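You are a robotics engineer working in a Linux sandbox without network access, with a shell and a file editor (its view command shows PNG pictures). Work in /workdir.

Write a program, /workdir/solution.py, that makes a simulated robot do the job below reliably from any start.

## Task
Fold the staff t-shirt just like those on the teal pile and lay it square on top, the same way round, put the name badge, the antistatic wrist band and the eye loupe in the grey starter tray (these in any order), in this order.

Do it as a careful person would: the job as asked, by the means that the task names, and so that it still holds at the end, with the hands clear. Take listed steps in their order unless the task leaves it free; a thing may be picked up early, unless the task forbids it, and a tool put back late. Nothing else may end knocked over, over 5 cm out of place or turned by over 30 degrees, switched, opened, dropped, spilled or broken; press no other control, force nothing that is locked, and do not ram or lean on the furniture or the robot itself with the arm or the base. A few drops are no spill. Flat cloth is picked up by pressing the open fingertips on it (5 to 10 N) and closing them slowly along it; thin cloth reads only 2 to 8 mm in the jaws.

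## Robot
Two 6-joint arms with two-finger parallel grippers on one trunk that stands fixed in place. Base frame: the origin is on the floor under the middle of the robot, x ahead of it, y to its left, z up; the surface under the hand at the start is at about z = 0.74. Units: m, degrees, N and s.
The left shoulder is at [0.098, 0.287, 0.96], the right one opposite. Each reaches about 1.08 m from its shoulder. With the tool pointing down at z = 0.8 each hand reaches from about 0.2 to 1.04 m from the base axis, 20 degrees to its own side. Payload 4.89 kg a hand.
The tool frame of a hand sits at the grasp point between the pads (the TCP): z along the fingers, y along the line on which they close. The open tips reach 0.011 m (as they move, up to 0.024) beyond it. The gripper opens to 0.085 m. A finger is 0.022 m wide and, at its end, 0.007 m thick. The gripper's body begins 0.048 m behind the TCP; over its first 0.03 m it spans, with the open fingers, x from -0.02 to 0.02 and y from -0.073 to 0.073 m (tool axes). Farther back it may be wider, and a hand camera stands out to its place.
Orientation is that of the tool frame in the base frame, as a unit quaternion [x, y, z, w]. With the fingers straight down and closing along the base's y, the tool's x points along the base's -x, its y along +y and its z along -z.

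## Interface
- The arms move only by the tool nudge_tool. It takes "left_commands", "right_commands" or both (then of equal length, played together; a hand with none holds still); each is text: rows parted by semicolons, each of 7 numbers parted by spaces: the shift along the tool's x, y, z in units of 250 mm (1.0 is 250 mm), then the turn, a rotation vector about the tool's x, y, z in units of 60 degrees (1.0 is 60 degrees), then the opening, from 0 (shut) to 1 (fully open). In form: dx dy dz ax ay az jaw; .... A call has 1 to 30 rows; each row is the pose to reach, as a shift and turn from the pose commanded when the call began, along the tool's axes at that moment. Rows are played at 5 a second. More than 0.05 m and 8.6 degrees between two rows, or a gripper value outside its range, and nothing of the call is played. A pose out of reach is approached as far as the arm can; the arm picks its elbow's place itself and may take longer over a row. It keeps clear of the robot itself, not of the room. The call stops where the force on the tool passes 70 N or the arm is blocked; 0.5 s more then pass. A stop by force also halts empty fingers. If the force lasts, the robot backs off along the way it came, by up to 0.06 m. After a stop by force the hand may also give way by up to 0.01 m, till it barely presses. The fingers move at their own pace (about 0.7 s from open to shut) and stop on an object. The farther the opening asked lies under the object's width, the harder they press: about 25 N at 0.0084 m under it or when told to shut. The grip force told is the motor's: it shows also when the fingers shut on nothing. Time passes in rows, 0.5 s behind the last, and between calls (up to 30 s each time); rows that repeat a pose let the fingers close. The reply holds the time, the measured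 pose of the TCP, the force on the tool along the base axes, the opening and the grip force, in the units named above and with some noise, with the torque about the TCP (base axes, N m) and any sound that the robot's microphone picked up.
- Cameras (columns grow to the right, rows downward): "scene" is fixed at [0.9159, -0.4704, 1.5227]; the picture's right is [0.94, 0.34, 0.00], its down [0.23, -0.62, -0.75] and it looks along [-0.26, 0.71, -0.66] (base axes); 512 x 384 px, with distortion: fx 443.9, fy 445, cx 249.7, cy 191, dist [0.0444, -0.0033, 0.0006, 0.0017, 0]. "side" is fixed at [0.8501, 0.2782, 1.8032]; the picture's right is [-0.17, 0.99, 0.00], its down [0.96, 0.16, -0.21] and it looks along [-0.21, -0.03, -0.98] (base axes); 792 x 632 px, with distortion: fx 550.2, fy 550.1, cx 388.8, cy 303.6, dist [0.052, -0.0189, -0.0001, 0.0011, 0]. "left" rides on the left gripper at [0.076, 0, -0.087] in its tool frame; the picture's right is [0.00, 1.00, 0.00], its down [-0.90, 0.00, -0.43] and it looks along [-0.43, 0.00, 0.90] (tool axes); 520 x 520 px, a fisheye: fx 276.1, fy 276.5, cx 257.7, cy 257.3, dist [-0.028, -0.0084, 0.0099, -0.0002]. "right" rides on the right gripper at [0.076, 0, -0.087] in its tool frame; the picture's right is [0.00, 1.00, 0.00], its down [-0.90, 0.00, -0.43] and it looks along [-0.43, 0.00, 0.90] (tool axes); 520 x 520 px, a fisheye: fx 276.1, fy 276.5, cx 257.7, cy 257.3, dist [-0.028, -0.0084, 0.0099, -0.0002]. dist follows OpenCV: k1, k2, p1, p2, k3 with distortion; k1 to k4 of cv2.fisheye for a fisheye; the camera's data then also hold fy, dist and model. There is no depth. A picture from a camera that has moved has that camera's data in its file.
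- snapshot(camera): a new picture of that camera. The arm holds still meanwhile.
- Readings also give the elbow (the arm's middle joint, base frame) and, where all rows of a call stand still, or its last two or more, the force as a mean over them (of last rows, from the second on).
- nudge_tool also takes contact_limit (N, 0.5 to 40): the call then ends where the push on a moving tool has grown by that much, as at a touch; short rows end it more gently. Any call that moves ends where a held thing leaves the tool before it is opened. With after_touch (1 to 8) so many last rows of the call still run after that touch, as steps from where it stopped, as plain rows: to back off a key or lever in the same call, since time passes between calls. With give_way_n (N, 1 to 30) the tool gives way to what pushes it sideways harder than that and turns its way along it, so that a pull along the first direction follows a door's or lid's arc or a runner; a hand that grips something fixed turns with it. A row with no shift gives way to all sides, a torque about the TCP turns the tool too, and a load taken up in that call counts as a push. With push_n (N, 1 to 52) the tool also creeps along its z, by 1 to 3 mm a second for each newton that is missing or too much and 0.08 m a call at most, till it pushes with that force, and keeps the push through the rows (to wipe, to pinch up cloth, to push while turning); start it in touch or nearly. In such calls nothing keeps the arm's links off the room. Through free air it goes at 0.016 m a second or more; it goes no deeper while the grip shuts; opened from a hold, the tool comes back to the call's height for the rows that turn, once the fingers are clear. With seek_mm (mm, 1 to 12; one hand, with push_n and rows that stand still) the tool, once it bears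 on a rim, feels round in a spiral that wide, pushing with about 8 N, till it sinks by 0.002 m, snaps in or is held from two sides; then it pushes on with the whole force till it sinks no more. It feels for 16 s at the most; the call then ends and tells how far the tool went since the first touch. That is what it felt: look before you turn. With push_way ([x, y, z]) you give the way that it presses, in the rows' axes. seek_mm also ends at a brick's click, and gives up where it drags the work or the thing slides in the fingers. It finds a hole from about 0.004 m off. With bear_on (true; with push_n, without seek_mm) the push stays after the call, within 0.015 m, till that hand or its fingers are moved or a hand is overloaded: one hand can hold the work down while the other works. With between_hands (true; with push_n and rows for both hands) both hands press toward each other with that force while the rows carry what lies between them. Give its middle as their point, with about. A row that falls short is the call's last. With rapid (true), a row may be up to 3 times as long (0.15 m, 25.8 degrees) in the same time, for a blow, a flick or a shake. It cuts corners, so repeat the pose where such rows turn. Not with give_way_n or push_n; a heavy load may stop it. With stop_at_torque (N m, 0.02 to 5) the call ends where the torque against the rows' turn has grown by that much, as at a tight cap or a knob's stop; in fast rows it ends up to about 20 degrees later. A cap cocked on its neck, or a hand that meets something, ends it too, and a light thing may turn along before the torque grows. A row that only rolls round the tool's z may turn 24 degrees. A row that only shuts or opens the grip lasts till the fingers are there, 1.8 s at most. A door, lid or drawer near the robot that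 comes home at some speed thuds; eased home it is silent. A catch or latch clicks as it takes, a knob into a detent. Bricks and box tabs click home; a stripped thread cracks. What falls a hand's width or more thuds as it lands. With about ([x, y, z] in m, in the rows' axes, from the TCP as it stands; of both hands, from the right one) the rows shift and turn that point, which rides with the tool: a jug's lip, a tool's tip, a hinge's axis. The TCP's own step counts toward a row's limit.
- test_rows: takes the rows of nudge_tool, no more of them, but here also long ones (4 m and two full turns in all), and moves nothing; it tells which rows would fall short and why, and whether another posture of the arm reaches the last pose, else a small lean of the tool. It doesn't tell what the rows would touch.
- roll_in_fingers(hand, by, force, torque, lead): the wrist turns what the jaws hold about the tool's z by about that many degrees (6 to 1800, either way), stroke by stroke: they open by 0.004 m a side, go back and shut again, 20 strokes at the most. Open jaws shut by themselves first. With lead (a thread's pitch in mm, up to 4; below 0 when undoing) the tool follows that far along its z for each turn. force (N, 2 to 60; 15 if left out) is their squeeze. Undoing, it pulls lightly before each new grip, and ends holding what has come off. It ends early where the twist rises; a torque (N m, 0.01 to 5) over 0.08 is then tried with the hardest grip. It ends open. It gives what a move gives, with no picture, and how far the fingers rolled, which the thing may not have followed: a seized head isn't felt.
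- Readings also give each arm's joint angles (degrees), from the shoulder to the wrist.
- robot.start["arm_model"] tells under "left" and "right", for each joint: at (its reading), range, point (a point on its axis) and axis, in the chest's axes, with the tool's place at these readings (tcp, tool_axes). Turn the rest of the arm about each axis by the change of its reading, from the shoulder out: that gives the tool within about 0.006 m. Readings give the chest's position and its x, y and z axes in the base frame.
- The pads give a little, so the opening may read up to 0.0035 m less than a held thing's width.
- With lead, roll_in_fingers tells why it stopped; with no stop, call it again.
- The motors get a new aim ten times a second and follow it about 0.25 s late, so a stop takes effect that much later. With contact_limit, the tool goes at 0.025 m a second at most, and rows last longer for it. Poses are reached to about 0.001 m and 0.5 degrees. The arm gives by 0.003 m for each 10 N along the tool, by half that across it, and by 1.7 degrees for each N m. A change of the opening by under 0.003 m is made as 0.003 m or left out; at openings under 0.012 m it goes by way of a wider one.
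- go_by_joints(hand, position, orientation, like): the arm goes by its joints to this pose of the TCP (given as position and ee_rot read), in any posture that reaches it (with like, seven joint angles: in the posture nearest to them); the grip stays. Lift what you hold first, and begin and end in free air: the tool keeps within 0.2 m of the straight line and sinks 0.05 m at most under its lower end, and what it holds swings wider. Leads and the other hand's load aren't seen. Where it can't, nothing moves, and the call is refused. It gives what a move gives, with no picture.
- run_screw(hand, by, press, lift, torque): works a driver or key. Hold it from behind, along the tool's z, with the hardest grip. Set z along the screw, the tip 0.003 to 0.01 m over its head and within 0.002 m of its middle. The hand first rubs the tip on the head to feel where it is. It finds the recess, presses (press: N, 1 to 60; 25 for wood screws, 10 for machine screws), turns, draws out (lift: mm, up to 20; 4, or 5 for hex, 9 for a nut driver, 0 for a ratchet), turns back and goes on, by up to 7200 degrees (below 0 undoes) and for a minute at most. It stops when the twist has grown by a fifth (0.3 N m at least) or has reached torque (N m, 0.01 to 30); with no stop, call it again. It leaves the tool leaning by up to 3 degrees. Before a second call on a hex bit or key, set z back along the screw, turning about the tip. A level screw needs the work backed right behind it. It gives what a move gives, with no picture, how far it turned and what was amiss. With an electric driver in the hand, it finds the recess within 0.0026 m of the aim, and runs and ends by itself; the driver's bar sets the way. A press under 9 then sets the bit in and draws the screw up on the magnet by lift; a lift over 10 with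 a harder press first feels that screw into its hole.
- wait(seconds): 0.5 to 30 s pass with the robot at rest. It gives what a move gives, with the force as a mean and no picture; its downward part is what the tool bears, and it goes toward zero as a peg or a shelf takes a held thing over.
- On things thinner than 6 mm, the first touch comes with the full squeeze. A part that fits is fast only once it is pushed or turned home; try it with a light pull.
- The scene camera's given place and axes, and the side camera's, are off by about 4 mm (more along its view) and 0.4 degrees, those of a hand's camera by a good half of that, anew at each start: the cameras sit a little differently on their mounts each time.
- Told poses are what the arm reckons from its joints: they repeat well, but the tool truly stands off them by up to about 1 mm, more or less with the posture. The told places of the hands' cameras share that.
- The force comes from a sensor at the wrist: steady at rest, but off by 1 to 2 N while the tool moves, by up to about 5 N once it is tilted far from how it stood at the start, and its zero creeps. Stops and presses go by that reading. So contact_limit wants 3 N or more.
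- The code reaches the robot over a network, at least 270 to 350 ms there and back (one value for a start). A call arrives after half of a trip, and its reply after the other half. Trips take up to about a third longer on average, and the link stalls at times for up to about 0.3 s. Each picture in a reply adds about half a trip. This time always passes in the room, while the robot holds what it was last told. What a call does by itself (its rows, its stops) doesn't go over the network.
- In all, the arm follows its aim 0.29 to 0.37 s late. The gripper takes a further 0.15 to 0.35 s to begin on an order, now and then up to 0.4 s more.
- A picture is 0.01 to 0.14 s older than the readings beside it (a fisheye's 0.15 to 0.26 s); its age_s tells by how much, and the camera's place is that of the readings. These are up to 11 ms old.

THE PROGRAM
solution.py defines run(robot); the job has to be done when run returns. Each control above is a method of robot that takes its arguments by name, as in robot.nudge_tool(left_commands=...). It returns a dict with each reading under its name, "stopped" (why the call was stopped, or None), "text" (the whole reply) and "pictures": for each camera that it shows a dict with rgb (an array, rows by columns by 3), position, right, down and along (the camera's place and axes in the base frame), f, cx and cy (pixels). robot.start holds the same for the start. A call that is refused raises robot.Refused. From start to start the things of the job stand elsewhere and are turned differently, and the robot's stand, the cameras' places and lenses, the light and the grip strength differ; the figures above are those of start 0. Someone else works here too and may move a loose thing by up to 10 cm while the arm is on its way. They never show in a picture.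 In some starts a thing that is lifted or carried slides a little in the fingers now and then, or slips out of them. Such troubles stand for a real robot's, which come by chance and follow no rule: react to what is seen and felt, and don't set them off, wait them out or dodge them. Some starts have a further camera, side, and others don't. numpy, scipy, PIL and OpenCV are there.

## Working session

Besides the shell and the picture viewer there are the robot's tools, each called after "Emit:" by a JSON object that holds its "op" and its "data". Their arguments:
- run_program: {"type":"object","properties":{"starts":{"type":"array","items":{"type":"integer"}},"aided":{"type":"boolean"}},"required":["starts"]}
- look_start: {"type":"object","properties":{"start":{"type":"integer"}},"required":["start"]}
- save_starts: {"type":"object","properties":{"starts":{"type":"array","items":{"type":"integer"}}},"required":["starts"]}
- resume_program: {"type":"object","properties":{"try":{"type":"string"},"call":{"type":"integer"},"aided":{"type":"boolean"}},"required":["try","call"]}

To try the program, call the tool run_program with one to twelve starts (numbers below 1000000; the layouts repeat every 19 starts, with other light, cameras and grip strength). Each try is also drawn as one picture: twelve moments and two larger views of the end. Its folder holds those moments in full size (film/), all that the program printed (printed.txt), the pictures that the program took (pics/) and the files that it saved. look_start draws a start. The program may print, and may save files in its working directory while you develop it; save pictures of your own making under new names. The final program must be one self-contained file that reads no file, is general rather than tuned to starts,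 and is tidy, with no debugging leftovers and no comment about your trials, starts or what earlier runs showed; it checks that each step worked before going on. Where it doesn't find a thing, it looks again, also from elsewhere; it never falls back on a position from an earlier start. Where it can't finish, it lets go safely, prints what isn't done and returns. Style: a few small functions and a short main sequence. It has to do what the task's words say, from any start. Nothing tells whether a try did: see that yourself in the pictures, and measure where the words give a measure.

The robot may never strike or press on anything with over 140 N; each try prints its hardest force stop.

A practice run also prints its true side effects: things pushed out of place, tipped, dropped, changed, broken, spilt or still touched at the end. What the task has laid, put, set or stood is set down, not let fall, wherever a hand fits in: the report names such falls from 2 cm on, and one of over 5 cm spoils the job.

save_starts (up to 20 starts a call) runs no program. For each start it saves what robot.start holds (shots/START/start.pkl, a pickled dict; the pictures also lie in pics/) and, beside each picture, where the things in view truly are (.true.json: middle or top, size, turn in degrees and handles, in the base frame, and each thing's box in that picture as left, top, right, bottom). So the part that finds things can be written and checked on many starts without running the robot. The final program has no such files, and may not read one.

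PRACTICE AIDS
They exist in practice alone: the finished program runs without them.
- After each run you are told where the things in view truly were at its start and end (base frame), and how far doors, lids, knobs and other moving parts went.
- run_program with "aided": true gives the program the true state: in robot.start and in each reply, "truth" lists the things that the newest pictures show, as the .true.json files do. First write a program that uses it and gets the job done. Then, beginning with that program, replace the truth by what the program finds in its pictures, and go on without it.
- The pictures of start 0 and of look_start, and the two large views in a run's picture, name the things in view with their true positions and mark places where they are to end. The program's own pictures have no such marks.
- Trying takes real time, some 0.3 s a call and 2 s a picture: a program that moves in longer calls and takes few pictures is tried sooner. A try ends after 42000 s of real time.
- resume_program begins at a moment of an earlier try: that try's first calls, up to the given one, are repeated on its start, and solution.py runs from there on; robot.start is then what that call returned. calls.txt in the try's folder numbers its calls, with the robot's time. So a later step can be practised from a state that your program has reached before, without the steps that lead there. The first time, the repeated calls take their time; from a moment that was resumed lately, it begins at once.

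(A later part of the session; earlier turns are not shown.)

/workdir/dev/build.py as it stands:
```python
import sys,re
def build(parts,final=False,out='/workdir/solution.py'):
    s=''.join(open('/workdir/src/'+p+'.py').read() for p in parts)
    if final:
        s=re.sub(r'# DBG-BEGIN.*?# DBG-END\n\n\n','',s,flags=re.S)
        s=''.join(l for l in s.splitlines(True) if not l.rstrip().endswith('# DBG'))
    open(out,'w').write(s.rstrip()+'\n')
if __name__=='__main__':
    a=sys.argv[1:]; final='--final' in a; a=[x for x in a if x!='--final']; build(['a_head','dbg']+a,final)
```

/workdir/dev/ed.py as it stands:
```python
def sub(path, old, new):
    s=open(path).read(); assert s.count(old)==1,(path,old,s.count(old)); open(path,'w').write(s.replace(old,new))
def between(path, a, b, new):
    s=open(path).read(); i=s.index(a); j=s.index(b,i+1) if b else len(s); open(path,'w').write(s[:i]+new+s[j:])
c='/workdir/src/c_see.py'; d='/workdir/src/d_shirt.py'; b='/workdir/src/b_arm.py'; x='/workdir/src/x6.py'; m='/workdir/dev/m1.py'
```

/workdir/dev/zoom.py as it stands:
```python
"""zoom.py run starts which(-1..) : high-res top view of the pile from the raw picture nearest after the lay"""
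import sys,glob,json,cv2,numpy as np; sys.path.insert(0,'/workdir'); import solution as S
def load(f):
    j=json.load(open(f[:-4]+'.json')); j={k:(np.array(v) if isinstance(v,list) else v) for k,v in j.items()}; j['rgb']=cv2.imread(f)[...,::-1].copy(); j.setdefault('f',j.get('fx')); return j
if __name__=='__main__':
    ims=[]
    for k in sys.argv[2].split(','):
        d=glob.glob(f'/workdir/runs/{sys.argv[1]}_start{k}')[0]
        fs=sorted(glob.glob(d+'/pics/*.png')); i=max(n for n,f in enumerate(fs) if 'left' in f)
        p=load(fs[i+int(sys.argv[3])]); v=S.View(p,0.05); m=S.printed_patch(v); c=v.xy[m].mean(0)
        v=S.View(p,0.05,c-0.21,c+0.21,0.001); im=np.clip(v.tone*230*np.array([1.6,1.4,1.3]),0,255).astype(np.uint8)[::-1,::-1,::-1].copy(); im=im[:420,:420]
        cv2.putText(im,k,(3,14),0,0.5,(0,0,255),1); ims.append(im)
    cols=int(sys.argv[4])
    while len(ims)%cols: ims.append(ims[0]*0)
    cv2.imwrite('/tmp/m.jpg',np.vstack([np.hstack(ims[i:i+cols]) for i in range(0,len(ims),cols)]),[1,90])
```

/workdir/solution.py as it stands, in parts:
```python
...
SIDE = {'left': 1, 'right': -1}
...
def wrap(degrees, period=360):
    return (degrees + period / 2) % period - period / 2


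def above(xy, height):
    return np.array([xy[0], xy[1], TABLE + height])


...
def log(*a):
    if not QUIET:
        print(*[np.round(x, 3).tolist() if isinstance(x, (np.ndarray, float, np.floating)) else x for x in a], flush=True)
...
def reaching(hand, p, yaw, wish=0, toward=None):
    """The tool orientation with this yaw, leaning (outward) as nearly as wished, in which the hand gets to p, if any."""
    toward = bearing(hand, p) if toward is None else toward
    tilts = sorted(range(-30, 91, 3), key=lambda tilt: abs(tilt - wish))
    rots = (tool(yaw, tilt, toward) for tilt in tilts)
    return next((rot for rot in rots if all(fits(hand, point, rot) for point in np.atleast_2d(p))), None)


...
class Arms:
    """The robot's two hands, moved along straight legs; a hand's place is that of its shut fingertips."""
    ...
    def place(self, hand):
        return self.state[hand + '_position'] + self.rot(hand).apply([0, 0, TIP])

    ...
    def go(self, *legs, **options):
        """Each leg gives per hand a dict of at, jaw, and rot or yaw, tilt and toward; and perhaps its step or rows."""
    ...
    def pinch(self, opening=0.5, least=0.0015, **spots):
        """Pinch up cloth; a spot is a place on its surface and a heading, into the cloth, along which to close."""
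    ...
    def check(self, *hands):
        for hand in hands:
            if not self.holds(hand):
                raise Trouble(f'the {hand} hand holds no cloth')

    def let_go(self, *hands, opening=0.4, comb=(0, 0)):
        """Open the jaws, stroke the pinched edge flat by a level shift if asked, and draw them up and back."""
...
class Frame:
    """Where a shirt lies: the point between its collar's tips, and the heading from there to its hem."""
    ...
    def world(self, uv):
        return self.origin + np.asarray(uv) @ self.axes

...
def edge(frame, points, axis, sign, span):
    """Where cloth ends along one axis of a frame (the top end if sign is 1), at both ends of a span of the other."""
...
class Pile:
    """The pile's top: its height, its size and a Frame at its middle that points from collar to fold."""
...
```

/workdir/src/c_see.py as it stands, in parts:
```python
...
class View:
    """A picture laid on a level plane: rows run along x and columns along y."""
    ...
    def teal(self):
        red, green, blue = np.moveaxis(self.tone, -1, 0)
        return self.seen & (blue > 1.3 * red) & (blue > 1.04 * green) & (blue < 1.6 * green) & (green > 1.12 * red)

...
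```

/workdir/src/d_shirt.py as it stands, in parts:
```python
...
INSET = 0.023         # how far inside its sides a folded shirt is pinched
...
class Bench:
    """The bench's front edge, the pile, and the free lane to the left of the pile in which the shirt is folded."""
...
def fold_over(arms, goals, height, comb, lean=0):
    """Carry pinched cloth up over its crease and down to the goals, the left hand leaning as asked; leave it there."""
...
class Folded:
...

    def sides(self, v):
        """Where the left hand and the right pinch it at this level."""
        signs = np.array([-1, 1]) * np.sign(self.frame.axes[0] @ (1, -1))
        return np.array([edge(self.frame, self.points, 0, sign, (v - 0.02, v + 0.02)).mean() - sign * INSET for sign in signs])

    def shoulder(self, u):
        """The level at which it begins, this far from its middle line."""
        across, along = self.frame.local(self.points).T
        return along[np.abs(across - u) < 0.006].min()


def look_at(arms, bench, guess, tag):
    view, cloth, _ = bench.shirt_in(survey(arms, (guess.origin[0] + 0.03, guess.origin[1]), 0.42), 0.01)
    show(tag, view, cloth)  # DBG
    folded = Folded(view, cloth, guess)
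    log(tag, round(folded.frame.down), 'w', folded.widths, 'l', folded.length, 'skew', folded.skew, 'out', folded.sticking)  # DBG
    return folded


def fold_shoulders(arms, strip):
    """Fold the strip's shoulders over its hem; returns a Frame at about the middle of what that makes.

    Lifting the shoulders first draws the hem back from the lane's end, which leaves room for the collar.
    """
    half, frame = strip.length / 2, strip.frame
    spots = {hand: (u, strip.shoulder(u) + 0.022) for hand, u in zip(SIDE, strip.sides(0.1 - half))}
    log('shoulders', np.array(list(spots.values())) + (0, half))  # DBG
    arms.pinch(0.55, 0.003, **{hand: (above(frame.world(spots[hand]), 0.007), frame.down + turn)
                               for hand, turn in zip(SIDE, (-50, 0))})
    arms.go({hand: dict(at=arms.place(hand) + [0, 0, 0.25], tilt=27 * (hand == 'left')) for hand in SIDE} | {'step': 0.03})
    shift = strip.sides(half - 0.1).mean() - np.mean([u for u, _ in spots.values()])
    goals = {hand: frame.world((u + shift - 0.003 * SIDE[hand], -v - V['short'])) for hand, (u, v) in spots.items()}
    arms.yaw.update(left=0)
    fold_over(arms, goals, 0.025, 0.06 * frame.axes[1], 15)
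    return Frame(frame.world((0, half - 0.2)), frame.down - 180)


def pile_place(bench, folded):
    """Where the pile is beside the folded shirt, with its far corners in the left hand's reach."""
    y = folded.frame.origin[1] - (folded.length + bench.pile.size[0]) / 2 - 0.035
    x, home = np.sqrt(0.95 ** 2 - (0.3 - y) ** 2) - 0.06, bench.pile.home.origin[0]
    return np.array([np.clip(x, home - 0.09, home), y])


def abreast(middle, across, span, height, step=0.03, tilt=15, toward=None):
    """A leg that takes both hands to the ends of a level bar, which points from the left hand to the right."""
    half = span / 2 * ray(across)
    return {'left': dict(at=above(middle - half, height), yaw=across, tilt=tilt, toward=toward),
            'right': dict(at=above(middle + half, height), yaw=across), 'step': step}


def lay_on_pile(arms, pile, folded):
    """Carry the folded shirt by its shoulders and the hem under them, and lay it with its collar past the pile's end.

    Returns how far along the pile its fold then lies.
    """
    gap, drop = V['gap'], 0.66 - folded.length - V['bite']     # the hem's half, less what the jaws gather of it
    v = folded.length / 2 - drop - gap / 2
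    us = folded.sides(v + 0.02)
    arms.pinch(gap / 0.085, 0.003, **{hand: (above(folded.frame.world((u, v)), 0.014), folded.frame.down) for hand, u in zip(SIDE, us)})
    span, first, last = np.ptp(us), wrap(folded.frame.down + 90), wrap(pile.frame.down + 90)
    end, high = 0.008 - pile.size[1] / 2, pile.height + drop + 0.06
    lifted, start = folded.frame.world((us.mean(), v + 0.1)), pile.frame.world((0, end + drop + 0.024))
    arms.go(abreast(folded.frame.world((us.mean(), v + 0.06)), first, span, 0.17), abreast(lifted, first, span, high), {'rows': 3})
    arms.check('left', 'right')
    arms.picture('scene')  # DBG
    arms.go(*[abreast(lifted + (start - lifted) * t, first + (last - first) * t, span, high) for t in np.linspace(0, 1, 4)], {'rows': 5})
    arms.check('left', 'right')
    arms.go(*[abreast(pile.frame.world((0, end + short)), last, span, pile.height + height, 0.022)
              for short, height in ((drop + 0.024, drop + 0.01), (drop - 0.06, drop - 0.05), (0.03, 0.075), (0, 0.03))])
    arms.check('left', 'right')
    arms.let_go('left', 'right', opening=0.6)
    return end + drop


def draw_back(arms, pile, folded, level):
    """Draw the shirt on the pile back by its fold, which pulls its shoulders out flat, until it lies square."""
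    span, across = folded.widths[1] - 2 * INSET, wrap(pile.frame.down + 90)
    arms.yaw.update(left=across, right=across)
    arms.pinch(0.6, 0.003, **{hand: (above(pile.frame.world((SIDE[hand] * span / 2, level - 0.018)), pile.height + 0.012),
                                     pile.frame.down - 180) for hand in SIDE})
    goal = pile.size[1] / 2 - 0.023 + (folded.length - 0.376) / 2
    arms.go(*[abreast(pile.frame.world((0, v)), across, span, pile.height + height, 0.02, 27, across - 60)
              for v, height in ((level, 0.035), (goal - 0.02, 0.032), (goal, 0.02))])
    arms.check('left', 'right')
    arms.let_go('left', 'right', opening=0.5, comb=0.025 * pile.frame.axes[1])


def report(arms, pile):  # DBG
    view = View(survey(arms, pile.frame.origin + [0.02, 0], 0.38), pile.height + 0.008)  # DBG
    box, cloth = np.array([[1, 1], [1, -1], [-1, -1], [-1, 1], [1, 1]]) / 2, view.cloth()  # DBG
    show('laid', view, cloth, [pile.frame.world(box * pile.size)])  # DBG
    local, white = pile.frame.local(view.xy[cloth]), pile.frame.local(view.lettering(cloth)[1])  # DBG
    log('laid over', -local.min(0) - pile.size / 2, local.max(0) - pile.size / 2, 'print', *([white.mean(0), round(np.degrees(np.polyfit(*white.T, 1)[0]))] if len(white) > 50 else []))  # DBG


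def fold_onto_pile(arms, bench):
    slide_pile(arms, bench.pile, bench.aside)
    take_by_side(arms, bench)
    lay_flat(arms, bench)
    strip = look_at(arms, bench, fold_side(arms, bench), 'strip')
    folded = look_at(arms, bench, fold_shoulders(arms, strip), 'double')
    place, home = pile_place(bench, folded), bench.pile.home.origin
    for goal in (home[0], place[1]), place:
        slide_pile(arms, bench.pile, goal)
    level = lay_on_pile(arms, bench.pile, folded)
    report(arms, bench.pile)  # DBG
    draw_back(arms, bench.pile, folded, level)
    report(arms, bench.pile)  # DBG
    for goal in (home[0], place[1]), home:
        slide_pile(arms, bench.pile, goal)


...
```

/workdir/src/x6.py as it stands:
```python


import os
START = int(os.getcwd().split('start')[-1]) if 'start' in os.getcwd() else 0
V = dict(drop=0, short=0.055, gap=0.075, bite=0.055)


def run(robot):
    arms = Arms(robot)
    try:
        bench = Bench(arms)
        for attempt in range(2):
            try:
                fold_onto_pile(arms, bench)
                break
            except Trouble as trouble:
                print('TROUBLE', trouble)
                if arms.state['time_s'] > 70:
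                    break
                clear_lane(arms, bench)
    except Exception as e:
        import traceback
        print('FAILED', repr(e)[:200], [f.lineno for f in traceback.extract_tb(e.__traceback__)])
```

```bash
cd /workdir; cat runs/038_start487/trace.txt | cut -c1-250 | sed -n 1,14p; cat runs/038_start487/calls.txt | tail -37 | tr '\n' ';'; cat > dev/z3.py <<'E'
"""z3.py dir pic:cx,cy[,h] ... : high-res top views (0.46 m) from raw hand pictures"""
import sys,glob,cv2,numpy as np; sys.path.insert(0,'/workdir'); sys.path.insert(0,'/workdir/dev'); import solution as S
from zoom import load
def top(f,c,h,half=0.25,cell=0.0011):
    v=S.View(load(f),h,c-half,c+half,cell); m=v.teal(); k=110/np.median(v.tone[m],0)*np.array([.5,1,1.15]) if m.sum()>100 else 200
    return np.clip(v.tone*k,0,255).astype(np.uint8)[::-1,::-1,::-1].copy()[:int(2*half/cell)-1,:int(2*half/cell)-1]
if __name__=='__main__':
    d=glob.glob(f'/workdir/runs/{sys.argv[1]}*')[0]; fs=sorted(glob.glob(d+'/pics/*_right.png')); ims=[]
    for a in sys.argv[2:]:
        i,c=a.split(':'); c=[float(x) for x in c.split(',')]; ims.append(top(fs[int(i)],np.array(c[:2]),c[2]))
    cv2.imwrite('/tmp/m.jpg',np.hstack(ims),[1,92])
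E
ls runs/038_start487/pics/*.png; python3 dev/z3.py 038 1:0.7,0.02,0.015 -2:0.68,-0.32,0.055 -1:0.66,-0.32,0.055
```

```text
   t=174.0/2780 l[0.45, 0.299, 1.104] f[0.4, 0.2, -0.3] w42.5 r[0.727, -0.112, 1.184] f[-0.3, 0.6, -0.7] w85.1  
        own [[0.683, 0.234, 0.751], [0.765, 0.216, 0.754], [0.672, -0.301, 0.779], [0.746, -0.286, 0.745]] neck [0.678, -0.433, 0.742] open 0.52 top 0.78 corners [[0.84, 0.218, 0.756], [0.571, 0.229, 0.742], [0.56, -0.42, 0.751], [0.815, -0.426, 0.76
   t=180.2/2794 l[0.573, -0.402, 0.772] f[0.4, 0.4, 1.8] w47.5 r[0.797, -0.416, 0.775] f[-0.2, 0.6, -0.2] w47.2  
        own [[0.683, 0.234, 0.751], [0.765, 0.216, 0.754], [0.672, -0.301, 0.778], [0.746, -0.286, 0.745]] neck [0.678, -0.433, 0.742] open 0.52 top 0.78 corners [[0.84, 0.218, 0.756], [0.571, 0.229, 0.742], [0.562, -0.419, 0.751], [0.81, -0.434, 0.7
   t=188.2/2937 l[0.574, -0.402, 0.771] f[1.4, 1.7, 7.3] w5.6 r[0.797, -0.416, 0.775] f[0.2, 0.3, -0.4] w47.2 {'push_n': 7, 'push_way': [0.259, 0.0018, 0.9659]} 
        own [[0.682, 0.228, 0.751], [0.766, 0.208, 0.754], [0.664, -0.308, 0.778], [0.738, -0.296, 0.745]] neck [0.668, -0.44, 0.742] open 0.52 top 0.781 corners [[0.84, 0.209, 0.743], [0.571, 0.225, 0.742], [0.591, -0.456, 0.752], [0.802, -0.441, 0.
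   t=192.1/3042 l[0.574, -0.402, 0.772] f[0.9, 0.8, 5.8] w5.6 r[0.797, -0.416, 0.768] f[0.2, 1.3, 6.5] w4.0 {'push_n': 7, 'push_way': [0.0021, 0.006, 1.0]} 
        own [[0.683, 0.221, 0.751], [0.766, 0.201, 0.754], [0.672, -0.311, 0.777], [0.738, -0.302, 0.745]] neck [0.674, -0.438, 0.752] open 0.51 top 0.782 corners [[0.84, 0.202, 0.743], [0.572, 0.217, 0.743], [0.594, -0.455, 0.753], [0.813, -0.416, 0
   t=194.8/3109 l[0.574, -0.398, 1.016] f[0.7, 0.7, 0.9] w3.6 r[0.796, -0.416, 1.014] f[0.1, 0.9, -1.9] w4.0  
        own [[0.692, 0.098, 0.751], [0.775, 0.075, 0.754], [0.736, -0.341, 0.84], [0.734, -0.376, 0.878]] neck [0.678, -0.454, 0.974] open 0.42 top 1.012 corners [[0.849, 0.074, 0.743], [0.581, 0.098, 0.742], [0.595, -0.447, 0.988], [0.812, -0.416, 0
   t=200.1/3243 l[0.588, 0.154, 0.788] f[1.3, 0.0, 2.0] w3.6 r[0.821, 0.138, 0.79] f[-0.7, 0.1, -0.3] w4.0  
        own [[0.699, 0.141, 0.745], [0.78, 0.12, 0.745], [0.848, 0.014, 0.766], [0.541, -0.012, 0.741]] neck [0.708, 0.152, 0.774] open 0.27 top 0.8 corners [[0.839, 0.141, 0.764], [0.568, 0.155, 0.763], [0.556, -0.137, 0.761], [0.827, -0.155, 0.761]
   t=203.8/3331 l[0.577, 0.22, 0.886] f[0.7, 0.6, 1.0] w42.5 r[0.814, 0.189, 0.887] f[-0.5, 1.0, -0.5] w42.8  
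        own [[0.699, 0.142, 0.746], [0.778, 0.118, 0.748], [0.848, 0.014, 0.767], [0.541, -0.013, 0.741]] neck [0.713, 0.175, 0.742] open 0.29 top 0.784 corners [[0.832, 0.159, 0.749], [0.568, 0.172, 0.76], [0.556, -0.137, 0.761], [0.827, -0.155, 0.7
46 172.2 s snapshot;47 174.0 s nudge_tool;48 174.4 s snapshot;49 180.2 s nudge_tool;50 188.2 s nudge_tool;51 192.1 s nudge_tool;52 194.8 s nudge_tool;53 200.1 s nudge_tool;54 203.8 s nudge_tool;55 207.6 s nudge_tool;56 207.9 s snapshot;57 215.1 s nudge_tool;58 220.0 s nudge_tool;59 221.9 s nudge_tool;60 225.6 s nudge_tool;61 226.0 s snapshot;62 231.4 s nudge_tool;63 233.4 s nudge_tool;64 236.1 s nudge_tool;65 236.5 s snapshot;66 241.1 s nudge_tool;67 251.0 s nudge_tool;68 255.1 s nudge_tool;69 255.4 s snapshot;70 261.7 s nudge_tool;71 266.9 s nudge_tool;72 270.2 s nudge_tool;73 275.6 s nudge_tool;74 275.9 s snapshot;75 280.5 s nudge_tool;76 288.8 s nudge_tool;77 290.7 s nudge_tool;78 294.6 s nudge_tool;79 297.2 s nudge_tool;80 300.4 s nudge_tool;81 305.3 s nudge_tool;82 305.6 s snapshot;runs/038_start487/pics/067_right.png
runs/038_start487/pics/069_right.png
runs/038_start487/pics/079_right.png
runs/038_start487/pics/085_right.png
runs/038_start487/pics/090_right.png
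runs/038_start487/pics/095_scene.png
runs/038_start487/pics/101_right.png
runs/038_start487/pics/111_right.png
```

View /tmp/m.jpg

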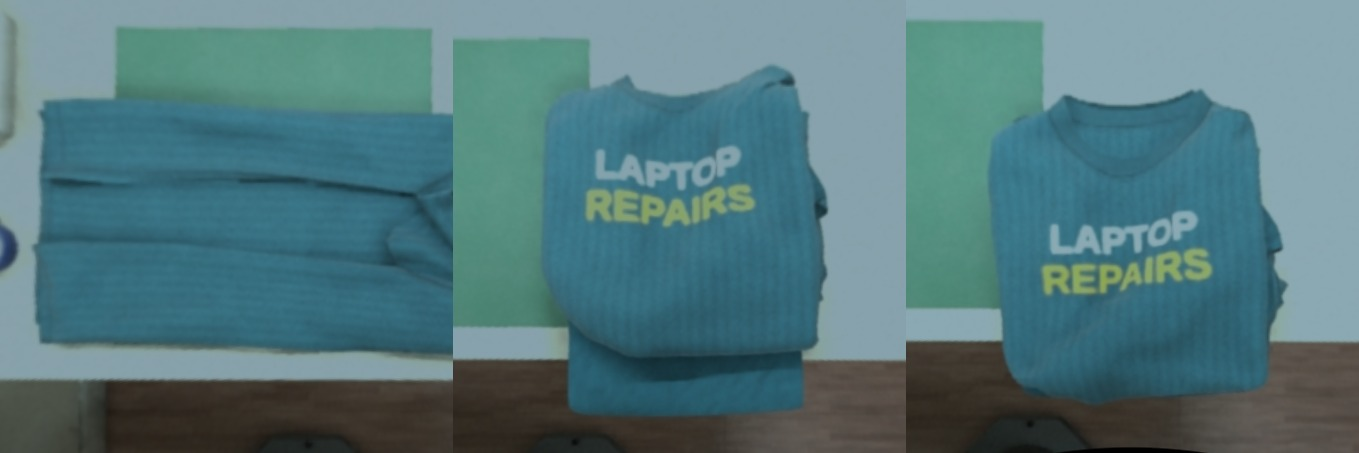

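View /workdir/runs/038_start487/film.png

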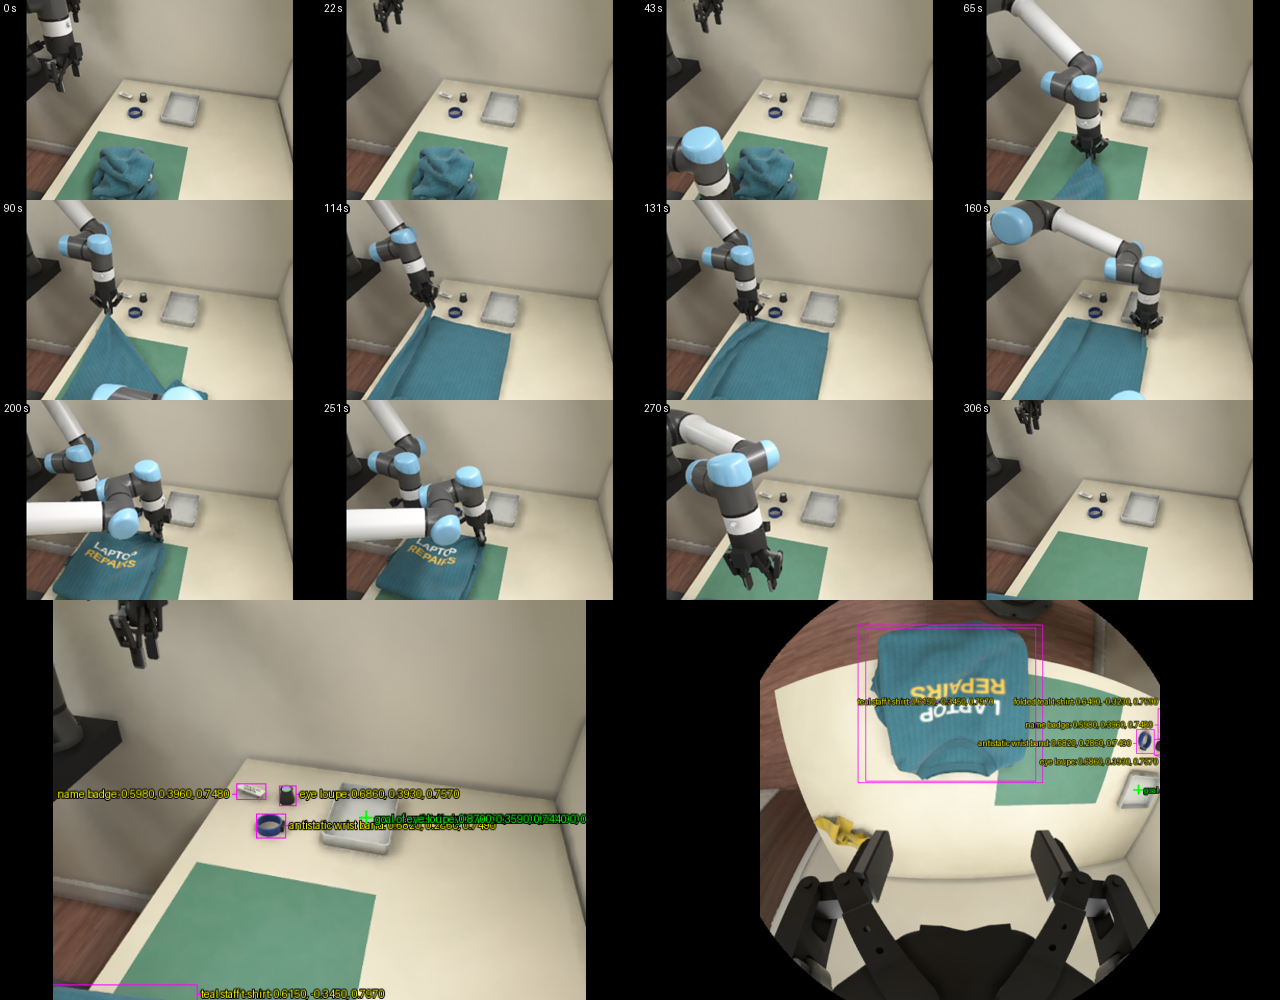

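```bash
cd /workdir; cat runs/038_start487/trace.txt | sed -n 29,70p | cut -c1-190; python3 dev/z3.py 038 2:0.7,0.02,0.015; python3 - <<'E'
import cv2,numpy as np
a=cv2.imread('/tmp/m.jpg'); b=cv2.imread('/workdir/runs/038_start487/pics/095_scene.png'); b=cv2.resize(b,(int(b.shape[1]*a.shape[0]/b.shape[0]),a.shape[0])); cv2.imwrite('/tmp/m.jpg',np.hstack([a,b]))
E
```

```text
        own [[0.699, 0.142, 0.746], [0.778, 0.118, 0.748], [0.848, 0.014, 0.767], [0.541, -0.013, 0.741]] neck [0.713, 0.175, 0.742] open 0.29 top 0.784 corners [[0.832, 0.159, 0.749], [0.56
   t=236.1/3377 l[0.45, 0.3, 1.103] f[0.3, -0.3, 0.1] w42.5 r[0.683, -0.327, 1.123] f[0.1, 0.5, -0.7] w85.1  
        own [[0.699, 0.142, 0.746], [0.778, 0.118, 0.748], [0.848, 0.014, 0.767], [0.541, -0.013, 0.741]] neck [0.713, 0.175, 0.742] open 0.29 top 0.784 corners [[0.832, 0.159, 0.749], [0.56
# pile 0.003
   t=241.1/3393 l[0.576, 0.143, 0.78] f[0.3, -0.5, 0.5] w75.6 r[0.829, 0.131, 0.779] f[0.0, 0.4, -0.3] w75.2  
        own [[0.699, 0.142, 0.746], [0.778, 0.118, 0.748], [0.848, 0.014, 0.767], [0.541, -0.013, 0.741]] neck [0.713, 0.175, 0.742] open 0.29 top 0.784 corners [[0.832, 0.159, 0.747], [0.56
   t=251.0/3678 l[0.575, 0.143, 0.771] f[1.7, 1.2, 6.8] w6.8 r[0.83, 0.132, 0.77] f[-1.2, 0.0, 7.7] w7.6 {'push_n': 7, 'push_way': [0.0742, 0.0002, 0.9972]} 
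        own [[0.7, 0.152, 0.745], [0.777, 0.123, 0.757], [0.845, 0.032, 0.767], [0.541, 0.006, 0.741]] neck [0.72, 0.166, 0.746] open 0.26 top 0.788 corners [[0.848, 0.138, 0.748], [0.55, 0.
   t=255.1/3764 l[0.568, 0.046, 1.114] f[1.4, 0.6, 0.3] w5.9 r[0.824, 0.027, 1.112] f[-1.4, 1.1, -1.5] w7.2  
        own [[0.798, 0.116, 0.789], [0.768, 0.037, 1.084], [0.845, -0.009, 1.007], [0.608, 0.063, 0.941]] neck [0.716, 0.06, 1.085] open 0.11 top 1.124 corners [[0.854, 0.076, 0.825], [0.588
   t=261.7/3882 l[0.532, -0.188, 1.118] f[0.5, -0.8, 0.5] w4.9 r[0.537, -0.448, 1.116] f[0.5, 1.4, -1.8] w7.2  
        own [[0.605, -0.435, 0.784], [0.54, -0.391, 1.087], [0.51, -0.47, 1.011], [0.553, -0.229, 0.942]] neck [0.557, -0.334, 1.088] open 0.1 top 1.127 corners [[0.594, -0.462, 0.841], [0.5
   t=266.9/3969 l[0.812, -0.187, 0.833] f[0.6, -0.6, 1.2] w4.9 r[0.817, -0.45, 0.831] f[-0.7, 1.3, -0.2] w7.2  
        own [[0.621, -0.432, 0.786], [0.813, -0.394, 0.798], [0.723, -0.47, 0.821], [0.707, -0.249, 0.795]] neck [0.834, -0.333, 0.802] open 0.25 top 0.844 corners [[0.827, -0.451, 0.797], [
   t=270.2/4018 l[0.8, -0.177, 0.93] f[0.8, 0.3, 0.4] w51.1 r[0.817, -0.45, 0.932] f[0.4, 1.0, -1.4] w51.7  
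        own [[0.62, -0.432, 0.785], [0.81, -0.397, 0.791], [0.718, -0.473, 0.813], [0.706, -0.25, 0.795]] neck [0.852, -0.335, 0.742] open 0.27 top 0.832 corners [[0.854, -0.447, 0.778], [0.
   t=275.6/4027 l[0.448, 0.299, 1.104] f[0.3, -0.4, 0.1] w51.1 r[0.664, -0.319, 1.144] f[-0.1, 0.4, -0.4] w85.1  
        own [[0.62, -0.432, 0.785], [0.81, -0.397, 0.791], [0.718, -0.473, 0.813], [0.706, -0.25, 0.795]] neck [0.852, -0.335, 0.742] open 0.27 top 0.832 corners [[0.854, -0.447, 0.778], [0.
   t=280.5/4044 l[0.579, -0.197, 0.814] f[0.3, -0.1, 1.1] w51.1 r[0.581, -0.443, 0.817] f[0.6, 0.7, 3.2] w51.7  
        own [[0.621, -0.43, 0.781], [0.81, -0.398, 0.789], [0.715, -0.476, 0.811], [0.706, -0.25, 0.795]] neck [0.852, -0.336, 0.743] open 0.27 top 0.828 corners [[0.861, -0.441, 0.769], [0.
   t=288.8/4207 l[0.58, -0.196, 0.809] f[2.5, -0.6, 6.7] w2.0 r[0.581, -0.443, 0.814] f[1.4, -0.1, 7.1] w5.6 {'push_n': 7, 'push_way': [-0.0028, -0.0, 1.0]} 
        own [[0.622, -0.429, 0.781], [0.805, -0.4, 0.789], [0.713, -0.477, 0.809], [0.703, -0.249, 0.794]] neck [0.846, -0.329, 0.746] open 0.27 top 0.827 corners [[0.85, -0.444, 0.78], [0.8
   t=290.7/4243 l[0.585, -0.198, 0.812] f[-0.1, -0.4, 0.6] w63.5 r[0.581, -0.443, 0.814] f[1.1, -0.2, 6.6] w5.6  
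        own [[0.622, -0.429, 0.781], [0.805, -0.4, 0.789], [0.713, -0.477, 0.809], [0.704, -0.25, 0.795]] neck [0.846, -0.329, 0.746] open 0.27 top 0.828 corners [[0.85, -0.445, 0.779], [0.8
   t=294.6/4340 l[0.586, -0.198, 0.808] f[0.3, 0.3, 7.4] w4.0 r[0.581, -0.443, 0.814] f[0.8, 0.8, 6.9] w5.6 {'push_n': 7, 'push_way': [-0.0028, -0.0, 1.0]} 
        own [[0.621, -0.43, 0.781], [0.805, -0.4, 0.789], [0.713, -0.477, 0.809], [0.703, -0.249, 0.794]] neck [0.846, -0.328, 0.746] open 0.27 top 0.827 corners [[0.85, -0.444, 0.78], [0.83
   t=297.2/4427 l[0.514, -0.192, 0.817] f[-0.5, -1.6, -2.0] w3.6 r[0.505, -0.444, 0.82] f[1.5, 0.9, 0.4] w3.2  
        own [[0.613, -0.428, 0.78], [0.743, -0.398, 0.79], [0.657, -0.475, 0.81], [0.637, -0.252, 0.794]] neck [0.797, -0.32, 0.781] open 0.27 top 0.831 corners [[0.823, -0.397, 0.781], [0.7
   t=300.4/4486 l[0.513, -0.178, 0.91] f[-1.3, -1.1, -2.4] w42.8 r[0.48, -0.444, 0.92] f[0.3, 0.3, -1.1] w42.5  
        own [[0.613, -0.428, 0.78], [0.745, -0.396, 0.786], [0.659, -0.474, 0.811], [0.638, -0.253, 0.794]] neck [0.796, -0.321, 0.781] open 0.28 top 0.834 corners [[0.823, -0.398, 0.781], [
   t=305.3/4493 l[0.451, 0.3, 1.103] f[0.7, 0.1, -0.4] w42.8 r[0.663, -0.32, 1.143] f[-0.3, 0.7, -0.5] w85.1  
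        own [[0.613, -0.428, 0.78], [0.745, -0.396, 0.786], [0.659, -0.474, 0.811], [0.638, -0.253, 0.794]] neck [0.796, -0.321, 0.781] open 0.28 top 0.834 corners [[0.823, -0.398, 0.781], [
```

View /tmp/m.jpg

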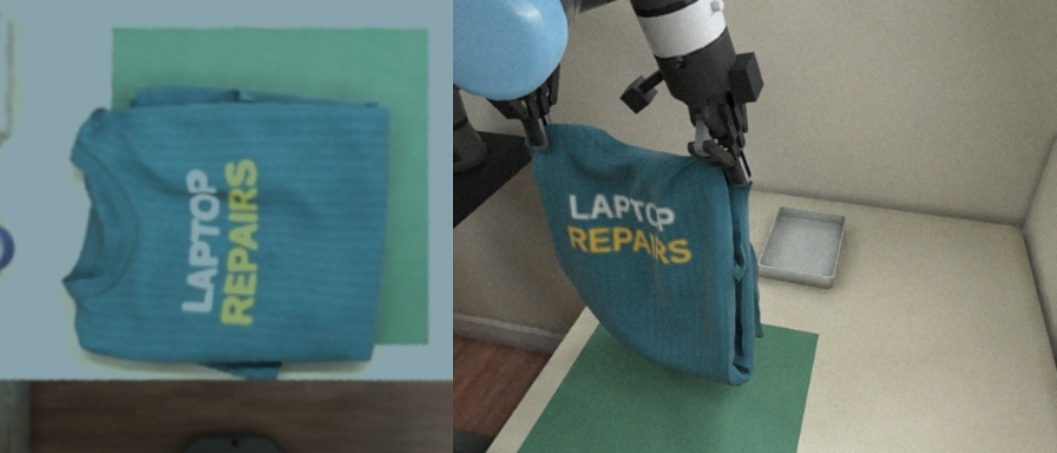

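```bash
cd /workdir; cp src/d_shirt.py dev/d_shirt_038.py; PYTHONPATH=dev python3 - <<'E'
from ed import *
between(d,'    def sides(self, v):','def look_at(','''    def sides(self, v):
        """Where the left hand and the right pinch it at this level."""
        return np.array([edge(self.frame, self.points, 0, sign, (v - 0.02, v + 0.02)).mean() - sign * INSET
                         for sign in (-1, 1)])

    def corners(self, inside):
        """The spots for both hands, this far inside the end that is away from the collar."""
        us = self.sides(self.length / 2 - 0.04)
        return dict(zip(SIDE, np.transpose([us, edge(self.frame, self.points, 1, 1, us) - inside])))


''')
between(d,'def fold_shoulders(','def pile_place(','''def take_across(arms, frame, spots, height, opening):
    """Pinch a folded shirt at two spots, closing along its length."""
    arms.pinch(opening, 0.003, **{hand: (above(frame.world(spot), height), frame.down + 180 * (spot[1] > 0))
                                  for hand, spot in spots.items()})


def fold_hem(arms, strip):
    """Fold the strip's hem up to its shoulders; returns a Frame at about the middle of what that makes.

    Lifting the hem first draws the shoulders a hand's width nearer, into the left hand's reach.
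    """
    spots, top = strip.corners(0.014), -strip.length / 2
    take_across(arms, strip.frame, spots, 0.007, 0.5)
    arms.go({hand: dict(at=arms.place(hand) + [0, 0, 0.215], tilt=21 * (hand == 'left')) for hand in SIDE} | {'step': 0.03})
    shift = strip.sides(top + 0.1).mean() - np.mean([u for u, _ in spots.values()])
    goals = {hand: strip.frame.world((u + shift - 0.003 * SIDE[hand], top + V['goal'])) for hand, (u, _) in spots.items()}
    fold_over(arms, goals, 0.025, -0.06 * strip.frame.axes[1], 21)
    return Frame(strip.frame.world((0, top + 0.26)), strip.frame.down)


def draw_aside(arms, bench, folded):
    """Draw the folded shirt by its fold to the lane's left end, to make room for the pile; returns its new Frame."""
    spots = folded.corners(0.018)
    take_across(arms, folded.frame, spots, 0.012, 0.5)
    goal = Frame((folded.frame.origin[0], bench.left - 0.01 - folded.length / 2), 90)
    arms.go(*[{hand: dict(at=above(frame.world(spots[hand] + (0, shift)), height), tilt=12 * (hand == 'left')) for hand in SIDE} | {'step': 0.03}
              for frame, shift, height in ((folded.frame, 0.02, 0.04), (goal, -0.045, 0.035), (goal, -0.02, 0.02))])
    arms.check('left', 'right')
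    arms.let_go('left', 'right', opening=0.5, comb=(0, 0.025))
    return goal


''')
between(d,'def lay_on_pile(','def draw_back(','''def lay_on_pile(arms, pile, folded):
    """Hang the folded shirt by its shoulders and the hem on them, and lay it face up with its collar past the pile's end.

    Returns how far along the pile its fold then lies.
    """
    depth, gap = max(2 * folded.length - 0.66 + V['bite'], 0.08), V['gap']      # from the collar to just past the hem
    v, drop = depth - gap / 2 - folded.length / 2, folded.length - depth + 0.012
    us = folded.sides(v + 0.02)
    take_across(arms, folded.frame, {hand: (u, v) for hand, u in zip(SIDE, us)}, 0.014, gap / 0.085)
    span, first, last = np.ptp(us), folded.frame.down - 90, wrap(pile.frame.down + 90)
    end, high = -V['past'] - pile.size[1] / 2, pile.height + drop + 0.06
    lifted, start = folded.frame.world((0, v + 0.17)), pile.frame.world((0, end + drop + 0.02))
    arms.go(abreast(folded.frame.world((us.mean(), v + 0.09)), first, span, 0.17), abreast(lifted, first, span, high), {'rows': 3})
    arms.check('left', 'right')
    arms.go(*[abreast(lifted + (start - lifted) * t, first + (last - first) * t, span, high) for t in np.linspace(0, 1, 4)], {'rows': 5})
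    arms.check('left', 'right')
    arms.go(*[abreast(pile.frame.world((0, end + short)), last, span, pile.height + height, 0.022)
              for short, height in ((drop + 0.02, drop + 0.01), (drop - 0.06, drop - 0.05), (0.25 * drop, 0.25 * drop + 0.035), (0, V['low']))])
    arms.check('left', 'right')
    arms.let_go('left', 'right', opening=0.6, comb=-V['comb'] * pile.frame.axes[1])
    return end + drop - 0.01


''')
between(d,'    folded = look_at(arms, bench, fold_shoulders','    place, home =','''    folded = look_at(arms, bench, fold_hem(arms, strip), 'double')
    folded = look_at(arms, bench, draw_aside(arms, bench, folded), 'aside')
''')
sub(d,'''    arms.pinch(0.6, 0.003, **{hand: (above(pile.frame.world((SIDE[hand] * span / 2, level - 0.018)), pile.height + 0.012),
                                     pile.frame.down - 180) for hand in SIDE})
''','''    arms.pinch(0.6, 0.003, **{hand: (above(pile.frame.world((SIDE[hand] * span / 2, level - 0.018)), pile.height + 0.018),
                                     pile.frame.down - 180) for hand in SIDE})
''')
sub(d,"goal = pile.size[1] / 2 - 0.023 + (folded.length - 0.376) / 2","goal = pile.size[1] / 2 - 0.023 + (folded.length - 0.362) / 2")
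E
cat > src/x9.py <<'E'
V = dict(drop=0, gap=0.08, bite=0.028, past=0.025, low=0.0, comb=0.035)


def run(robot):
    arms = Arms(robot)
    pile = Pile.__new__(Pile)
    pile.height, pile.size, pile.frame = 0.038, np.array([0.284, 0.356]), Frame((0.644, -0.338), 181.3)
    bench = Bench.__new__(Bench)
    bench.front, bench.left, bench.near, bench.pile = 0.526, 0.225, 0.581, pile
    folded = look_at(arms, bench, Frame((0.69, 0.03), 90), 'aside')
    level = lay_on_pile(arms, bench.pile, folded)
    log('level', level)
    report(arms, bench.pile)
    draw_back(arms, bench.pile, folded, level)
    report(arms, bench.pile)
E
python3 dev/build.py b_arm c_see d_shirt e_things x9; python3 - <<'E'
import solution as S, numpy as np
for x in (0.85,0.885): 
    r=S.reaching('left',np.array([x,-0.215,0.778]),-90,15); print(np.degrees(np.arccos(-r.apply([0,0,1])[2])))
E
```

```text
27.00000000000001
36.0
```

Emit:
{"op": "resume_program", "data": {"try": "024_start487", "call": 69, "aided": true}}

```text
start 487: the program ran to its end; ended at 322 s after 16 calls; force stops 0; side effects: staff pile was pushed out of place; picture: runs/039_start487/film.png
truly, at the start (base frame, m): teal staff t-shirt middle [0.754, -0.072, 0.784], its own corners (two of the hem, then the upper outer ends) [[0.66, -0.081, 0.744], [0.765, -0.052, 0.742], [0.676, -0.201, 0.752], [0.685, -0.012, 0.741]], the middle of its top edge [0.866, -0.103, 0.744], 12% lying open; name badge middle [0.598, 0.396, 0.748], turned 164.0 degrees; grey starter tray inside top [0.87, 0.359, 0.744], turned -91.0 degrees; antistatic wrist band middle [0.682, 0.286, 0.749], turned 95.0 degrees; eye loupe middle [0.686, 0.393, 0.757], turned 89.0 degrees
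truly, at the end (base frame, m): teal staff t-shirt middle [0.613, -0.342, 0.791], its own corners (two of the hem, then the upper outer ends) [[0.763, -0.296, 0.788], [0.773, -0.438, 0.793], [0.662, -0.312, 0.784], [0.643, -0.384, 0.792]], the middle of its top edge [0.775, -0.332, 0.787], 28% lying open; name badge middle [0.598, 0.396, 0.748], turned 164.0 degrees; grey starter tray inside top [0.87, 0.359, 0.744], turned -91.0 degrees; antistatic wrist band middle [0.682, 0.286, 0.749], turned 95.0 degrees; eye loupe middle [0.686, 0.393, 0.757], turned 89.0 degrees; folded teal t-shirt middle [0.637, -0.343, 0.769], turned -88.0 degrees; folded teal t-shirt middle [0.652, -0.348, 0.749], turned -90.0 degrees
aside 91 w [0.286, 0.28] l 0.37 skew -0.005 out 0.008
pinch 5.9 7.2
level 0.061
laid over [0.018, 0.055] [0.006, 0.007] print [0.01, -0.072] 5
pinch 4.3 7.2
laid over [0.017, -0.019] [0.009, 0.015] print [-0.011, 0.062] 0
```

```bash
cd /workdir; cat runs/039_start487/trace.txt | cut -c1-190; python3 dev/z3.py 039 -2:0.72,-0.33,0.055 -1:0.66,-0.33,0.055
```

```text
   t=259.9/4 l[0.45, 0.3, 1.104] f[0.2, 0.1, -0.7] w42.8 r[0.717, 0.028, 1.184] f[-0.2, 0.6, 0.1] w85.1  
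        own [[0.656, -0.096, 0.76], [0.79, -0.093, 0.772], [0.657, -0.039, 0.767], [0.742, -0.003, 0.744]] neck [0.683, -0.154, 0.742] open 0.29 top 0.794 corners [[0.816, -0.147, 0.746], [0
   t=264.8/29 l[0.57, -0.102, 0.778] f[0.6, -0.2, 0.1] w79.9 r[0.812, -0.098, 0.781] f[0.1, 0.5, -0.3] w80.5  
        own [[0.656, -0.097, 0.76], [0.791, -0.091, 0.771], [0.657, -0.039, 0.767], [0.742, -0.003, 0.744]] neck [0.683, -0.154, 0.742] open 0.29 top 0.784 corners [[0.816, -0.147, 0.746], [
   t=270.5/260 l[0.57, -0.101, 0.774] f[1.0, 1.8, 8.3] w5.9 r[0.811, -0.098, 0.773] f[-0.5, 0.6, 7.0] w7.2 {'push_n': 7, 'push_way': [0.0, -0.001, 1.0]} 
        own [[0.657, -0.114, 0.763], [0.788, -0.099, 0.767], [0.658, -0.058, 0.766], [0.743, -0.021, 0.744]] neck [0.682, -0.151, 0.757] open 0.27 top 0.781 corners [[0.81, -0.133, 0.751], [
   t=275.0/443 l[0.56, 0.071, 1.131] f[1.8, 0.2, 0.3] w5.6 r[0.8, 0.07, 1.129] f[-1.1, 0.8, -1.0] w6.5  
        own [[0.646, 0.094, 1.118], [0.78, 0.069, 1.117], [0.654, 0.091, 1.027], [0.732, 0.069, 1.009]] neck [0.681, 0.019, 1.097] open 0.08 top 1.129 corners [[0.829, 0.109, 0.844], [0.56, 
   t=281.3/657 l[0.546, -0.214, 1.134] f[-0.2, 0.0, 0.4] w5.2 r[0.556, -0.461, 1.136] f[0.4, 1.0, -1.7] w6.5  
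        own [[0.571, -0.301, 1.12], [0.553, -0.438, 1.128], [0.576, -0.31, 1.023], [0.543, -0.383, 1.007]] neck [0.502, -0.333, 1.096] open 0.08 top 1.132 corners [[0.59, -0.21, 0.86], [0.51
   t=286.8/850 l[0.836, -0.205, 0.801] f[0.6, -0.5, 4.2] w5.6 r[0.85, -0.456, 0.805] f[-0.5, 0.9, 1.7] w6.8  
        own [[0.863, -0.293, 0.797], [0.85, -0.433, 0.797], [0.771, -0.309, 0.784], [0.758, -0.381, 0.795]] neck [0.833, -0.327, 0.818] open 0.24 top 0.842 corners [[0.853, -0.476, 0.787], [
   t=290.3/954 l[0.851, -0.189, 0.893] f[1.7, 0.4, 1.4] w51.1 r[0.886, -0.455, 0.903] f[0.4, 1.1, -1.1] w51.1  
        own [[0.849, -0.301, 0.749], [0.865, -0.427, 0.749], [0.762, -0.31, 0.784], [0.751, -0.383, 0.793]] neck [0.868, -0.327, 0.742] open 0.26 top 0.822 corners [[0.868, -0.479, 0.747], [
   t=295.7/961 l[0.453, 0.302, 1.104] f[0.3, -0.1, -0.2] w51.1 r[0.659, -0.338, 1.143] f[0.3, 0.6, -0.8] w85.1  
        own [[0.849, -0.301, 0.749], [0.865, -0.427, 0.749], [0.762, -0.31, 0.784], [0.751, -0.383, 0.793]] neck [0.868, -0.327, 0.742] open 0.26 top 0.822 corners [[0.868, -0.479, 0.748], [
   t=300.9/982 l[0.598, -0.221, 0.821] f[0.8, 0.0, 0.5] w51.1 r[0.602, -0.456, 0.823] f[0.2, 0.8, -0.1] w51.1  
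        own [[0.849, -0.301, 0.749], [0.865, -0.427, 0.749], [0.762, -0.31, 0.784], [0.751, -0.383, 0.793]] neck [0.868, -0.327, 0.742] open 0.26 top 0.821 corners [[0.868, -0.479, 0.748], [
   t=310.2/1309 l[0.599, -0.222, 0.811] f[0.4, 0.1, 7.4] w4.3 r[0.603, -0.455, 0.812] f[-1.0, 0.9, 7.2] w7.2 {'push_n': 7, 'push_way': [-0.0021, 0.0021, 1.0]} 
        own [[0.851, -0.299, 0.751], [0.864, -0.428, 0.75], [0.762, -0.31, 0.784], [0.75, -0.383, 0.793]] neck [0.868, -0.33, 0.742] open 0.25 top 0.817 corners [[0.867, -0.48, 0.748], [0.85
   t=313.1/1413 l[0.491, -0.218, 0.816] f[-0.4, -1.5, -1.9] w4.3 r[0.488, -0.459, 0.819] f[1.0, 1.4, 0.0] w6.8  
        own [[0.763, -0.296, 0.788], [0.774, -0.437, 0.794], [0.662, -0.312, 0.784], [0.643, -0.384, 0.792]] neck [0.776, -0.332, 0.787] open 0.27 top 0.827 corners [[0.788, -0.486, 0.788], 
   t=316.4/1518 l[0.489, -0.205, 0.909] f[-1.4, -0.3, -2.3] w42.5 r[0.462, -0.459, 0.918] f[0.3, 0.6, -0.9] w42.8  
        own [[0.763, -0.296, 0.788], [0.773, -0.438, 0.793], [0.662, -0.312, 0.784], [0.643, -0.384, 0.792]] neck [0.775, -0.332, 0.787] open 0.28 top 0.826 corners [[0.788, -0.487, 0.787], 
   t=321.5/1522 l[0.448, 0.299, 1.105] f[0.7, -0.9, 0.2] w42.5 r[0.66, -0.337, 1.144] f[-0.5, 0.6, -0.7] w85.1  
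        own [[0.763, -0.296, 0.788], [0.773, -0.438, 0.793], [0.662, -0.312, 0.784], [0.643, -0.384, 0.792]] neck [0.775, -0.332, 0.787] open 0.28 top 0.826 corners [[0.788, -0.487, 0.787], 
```

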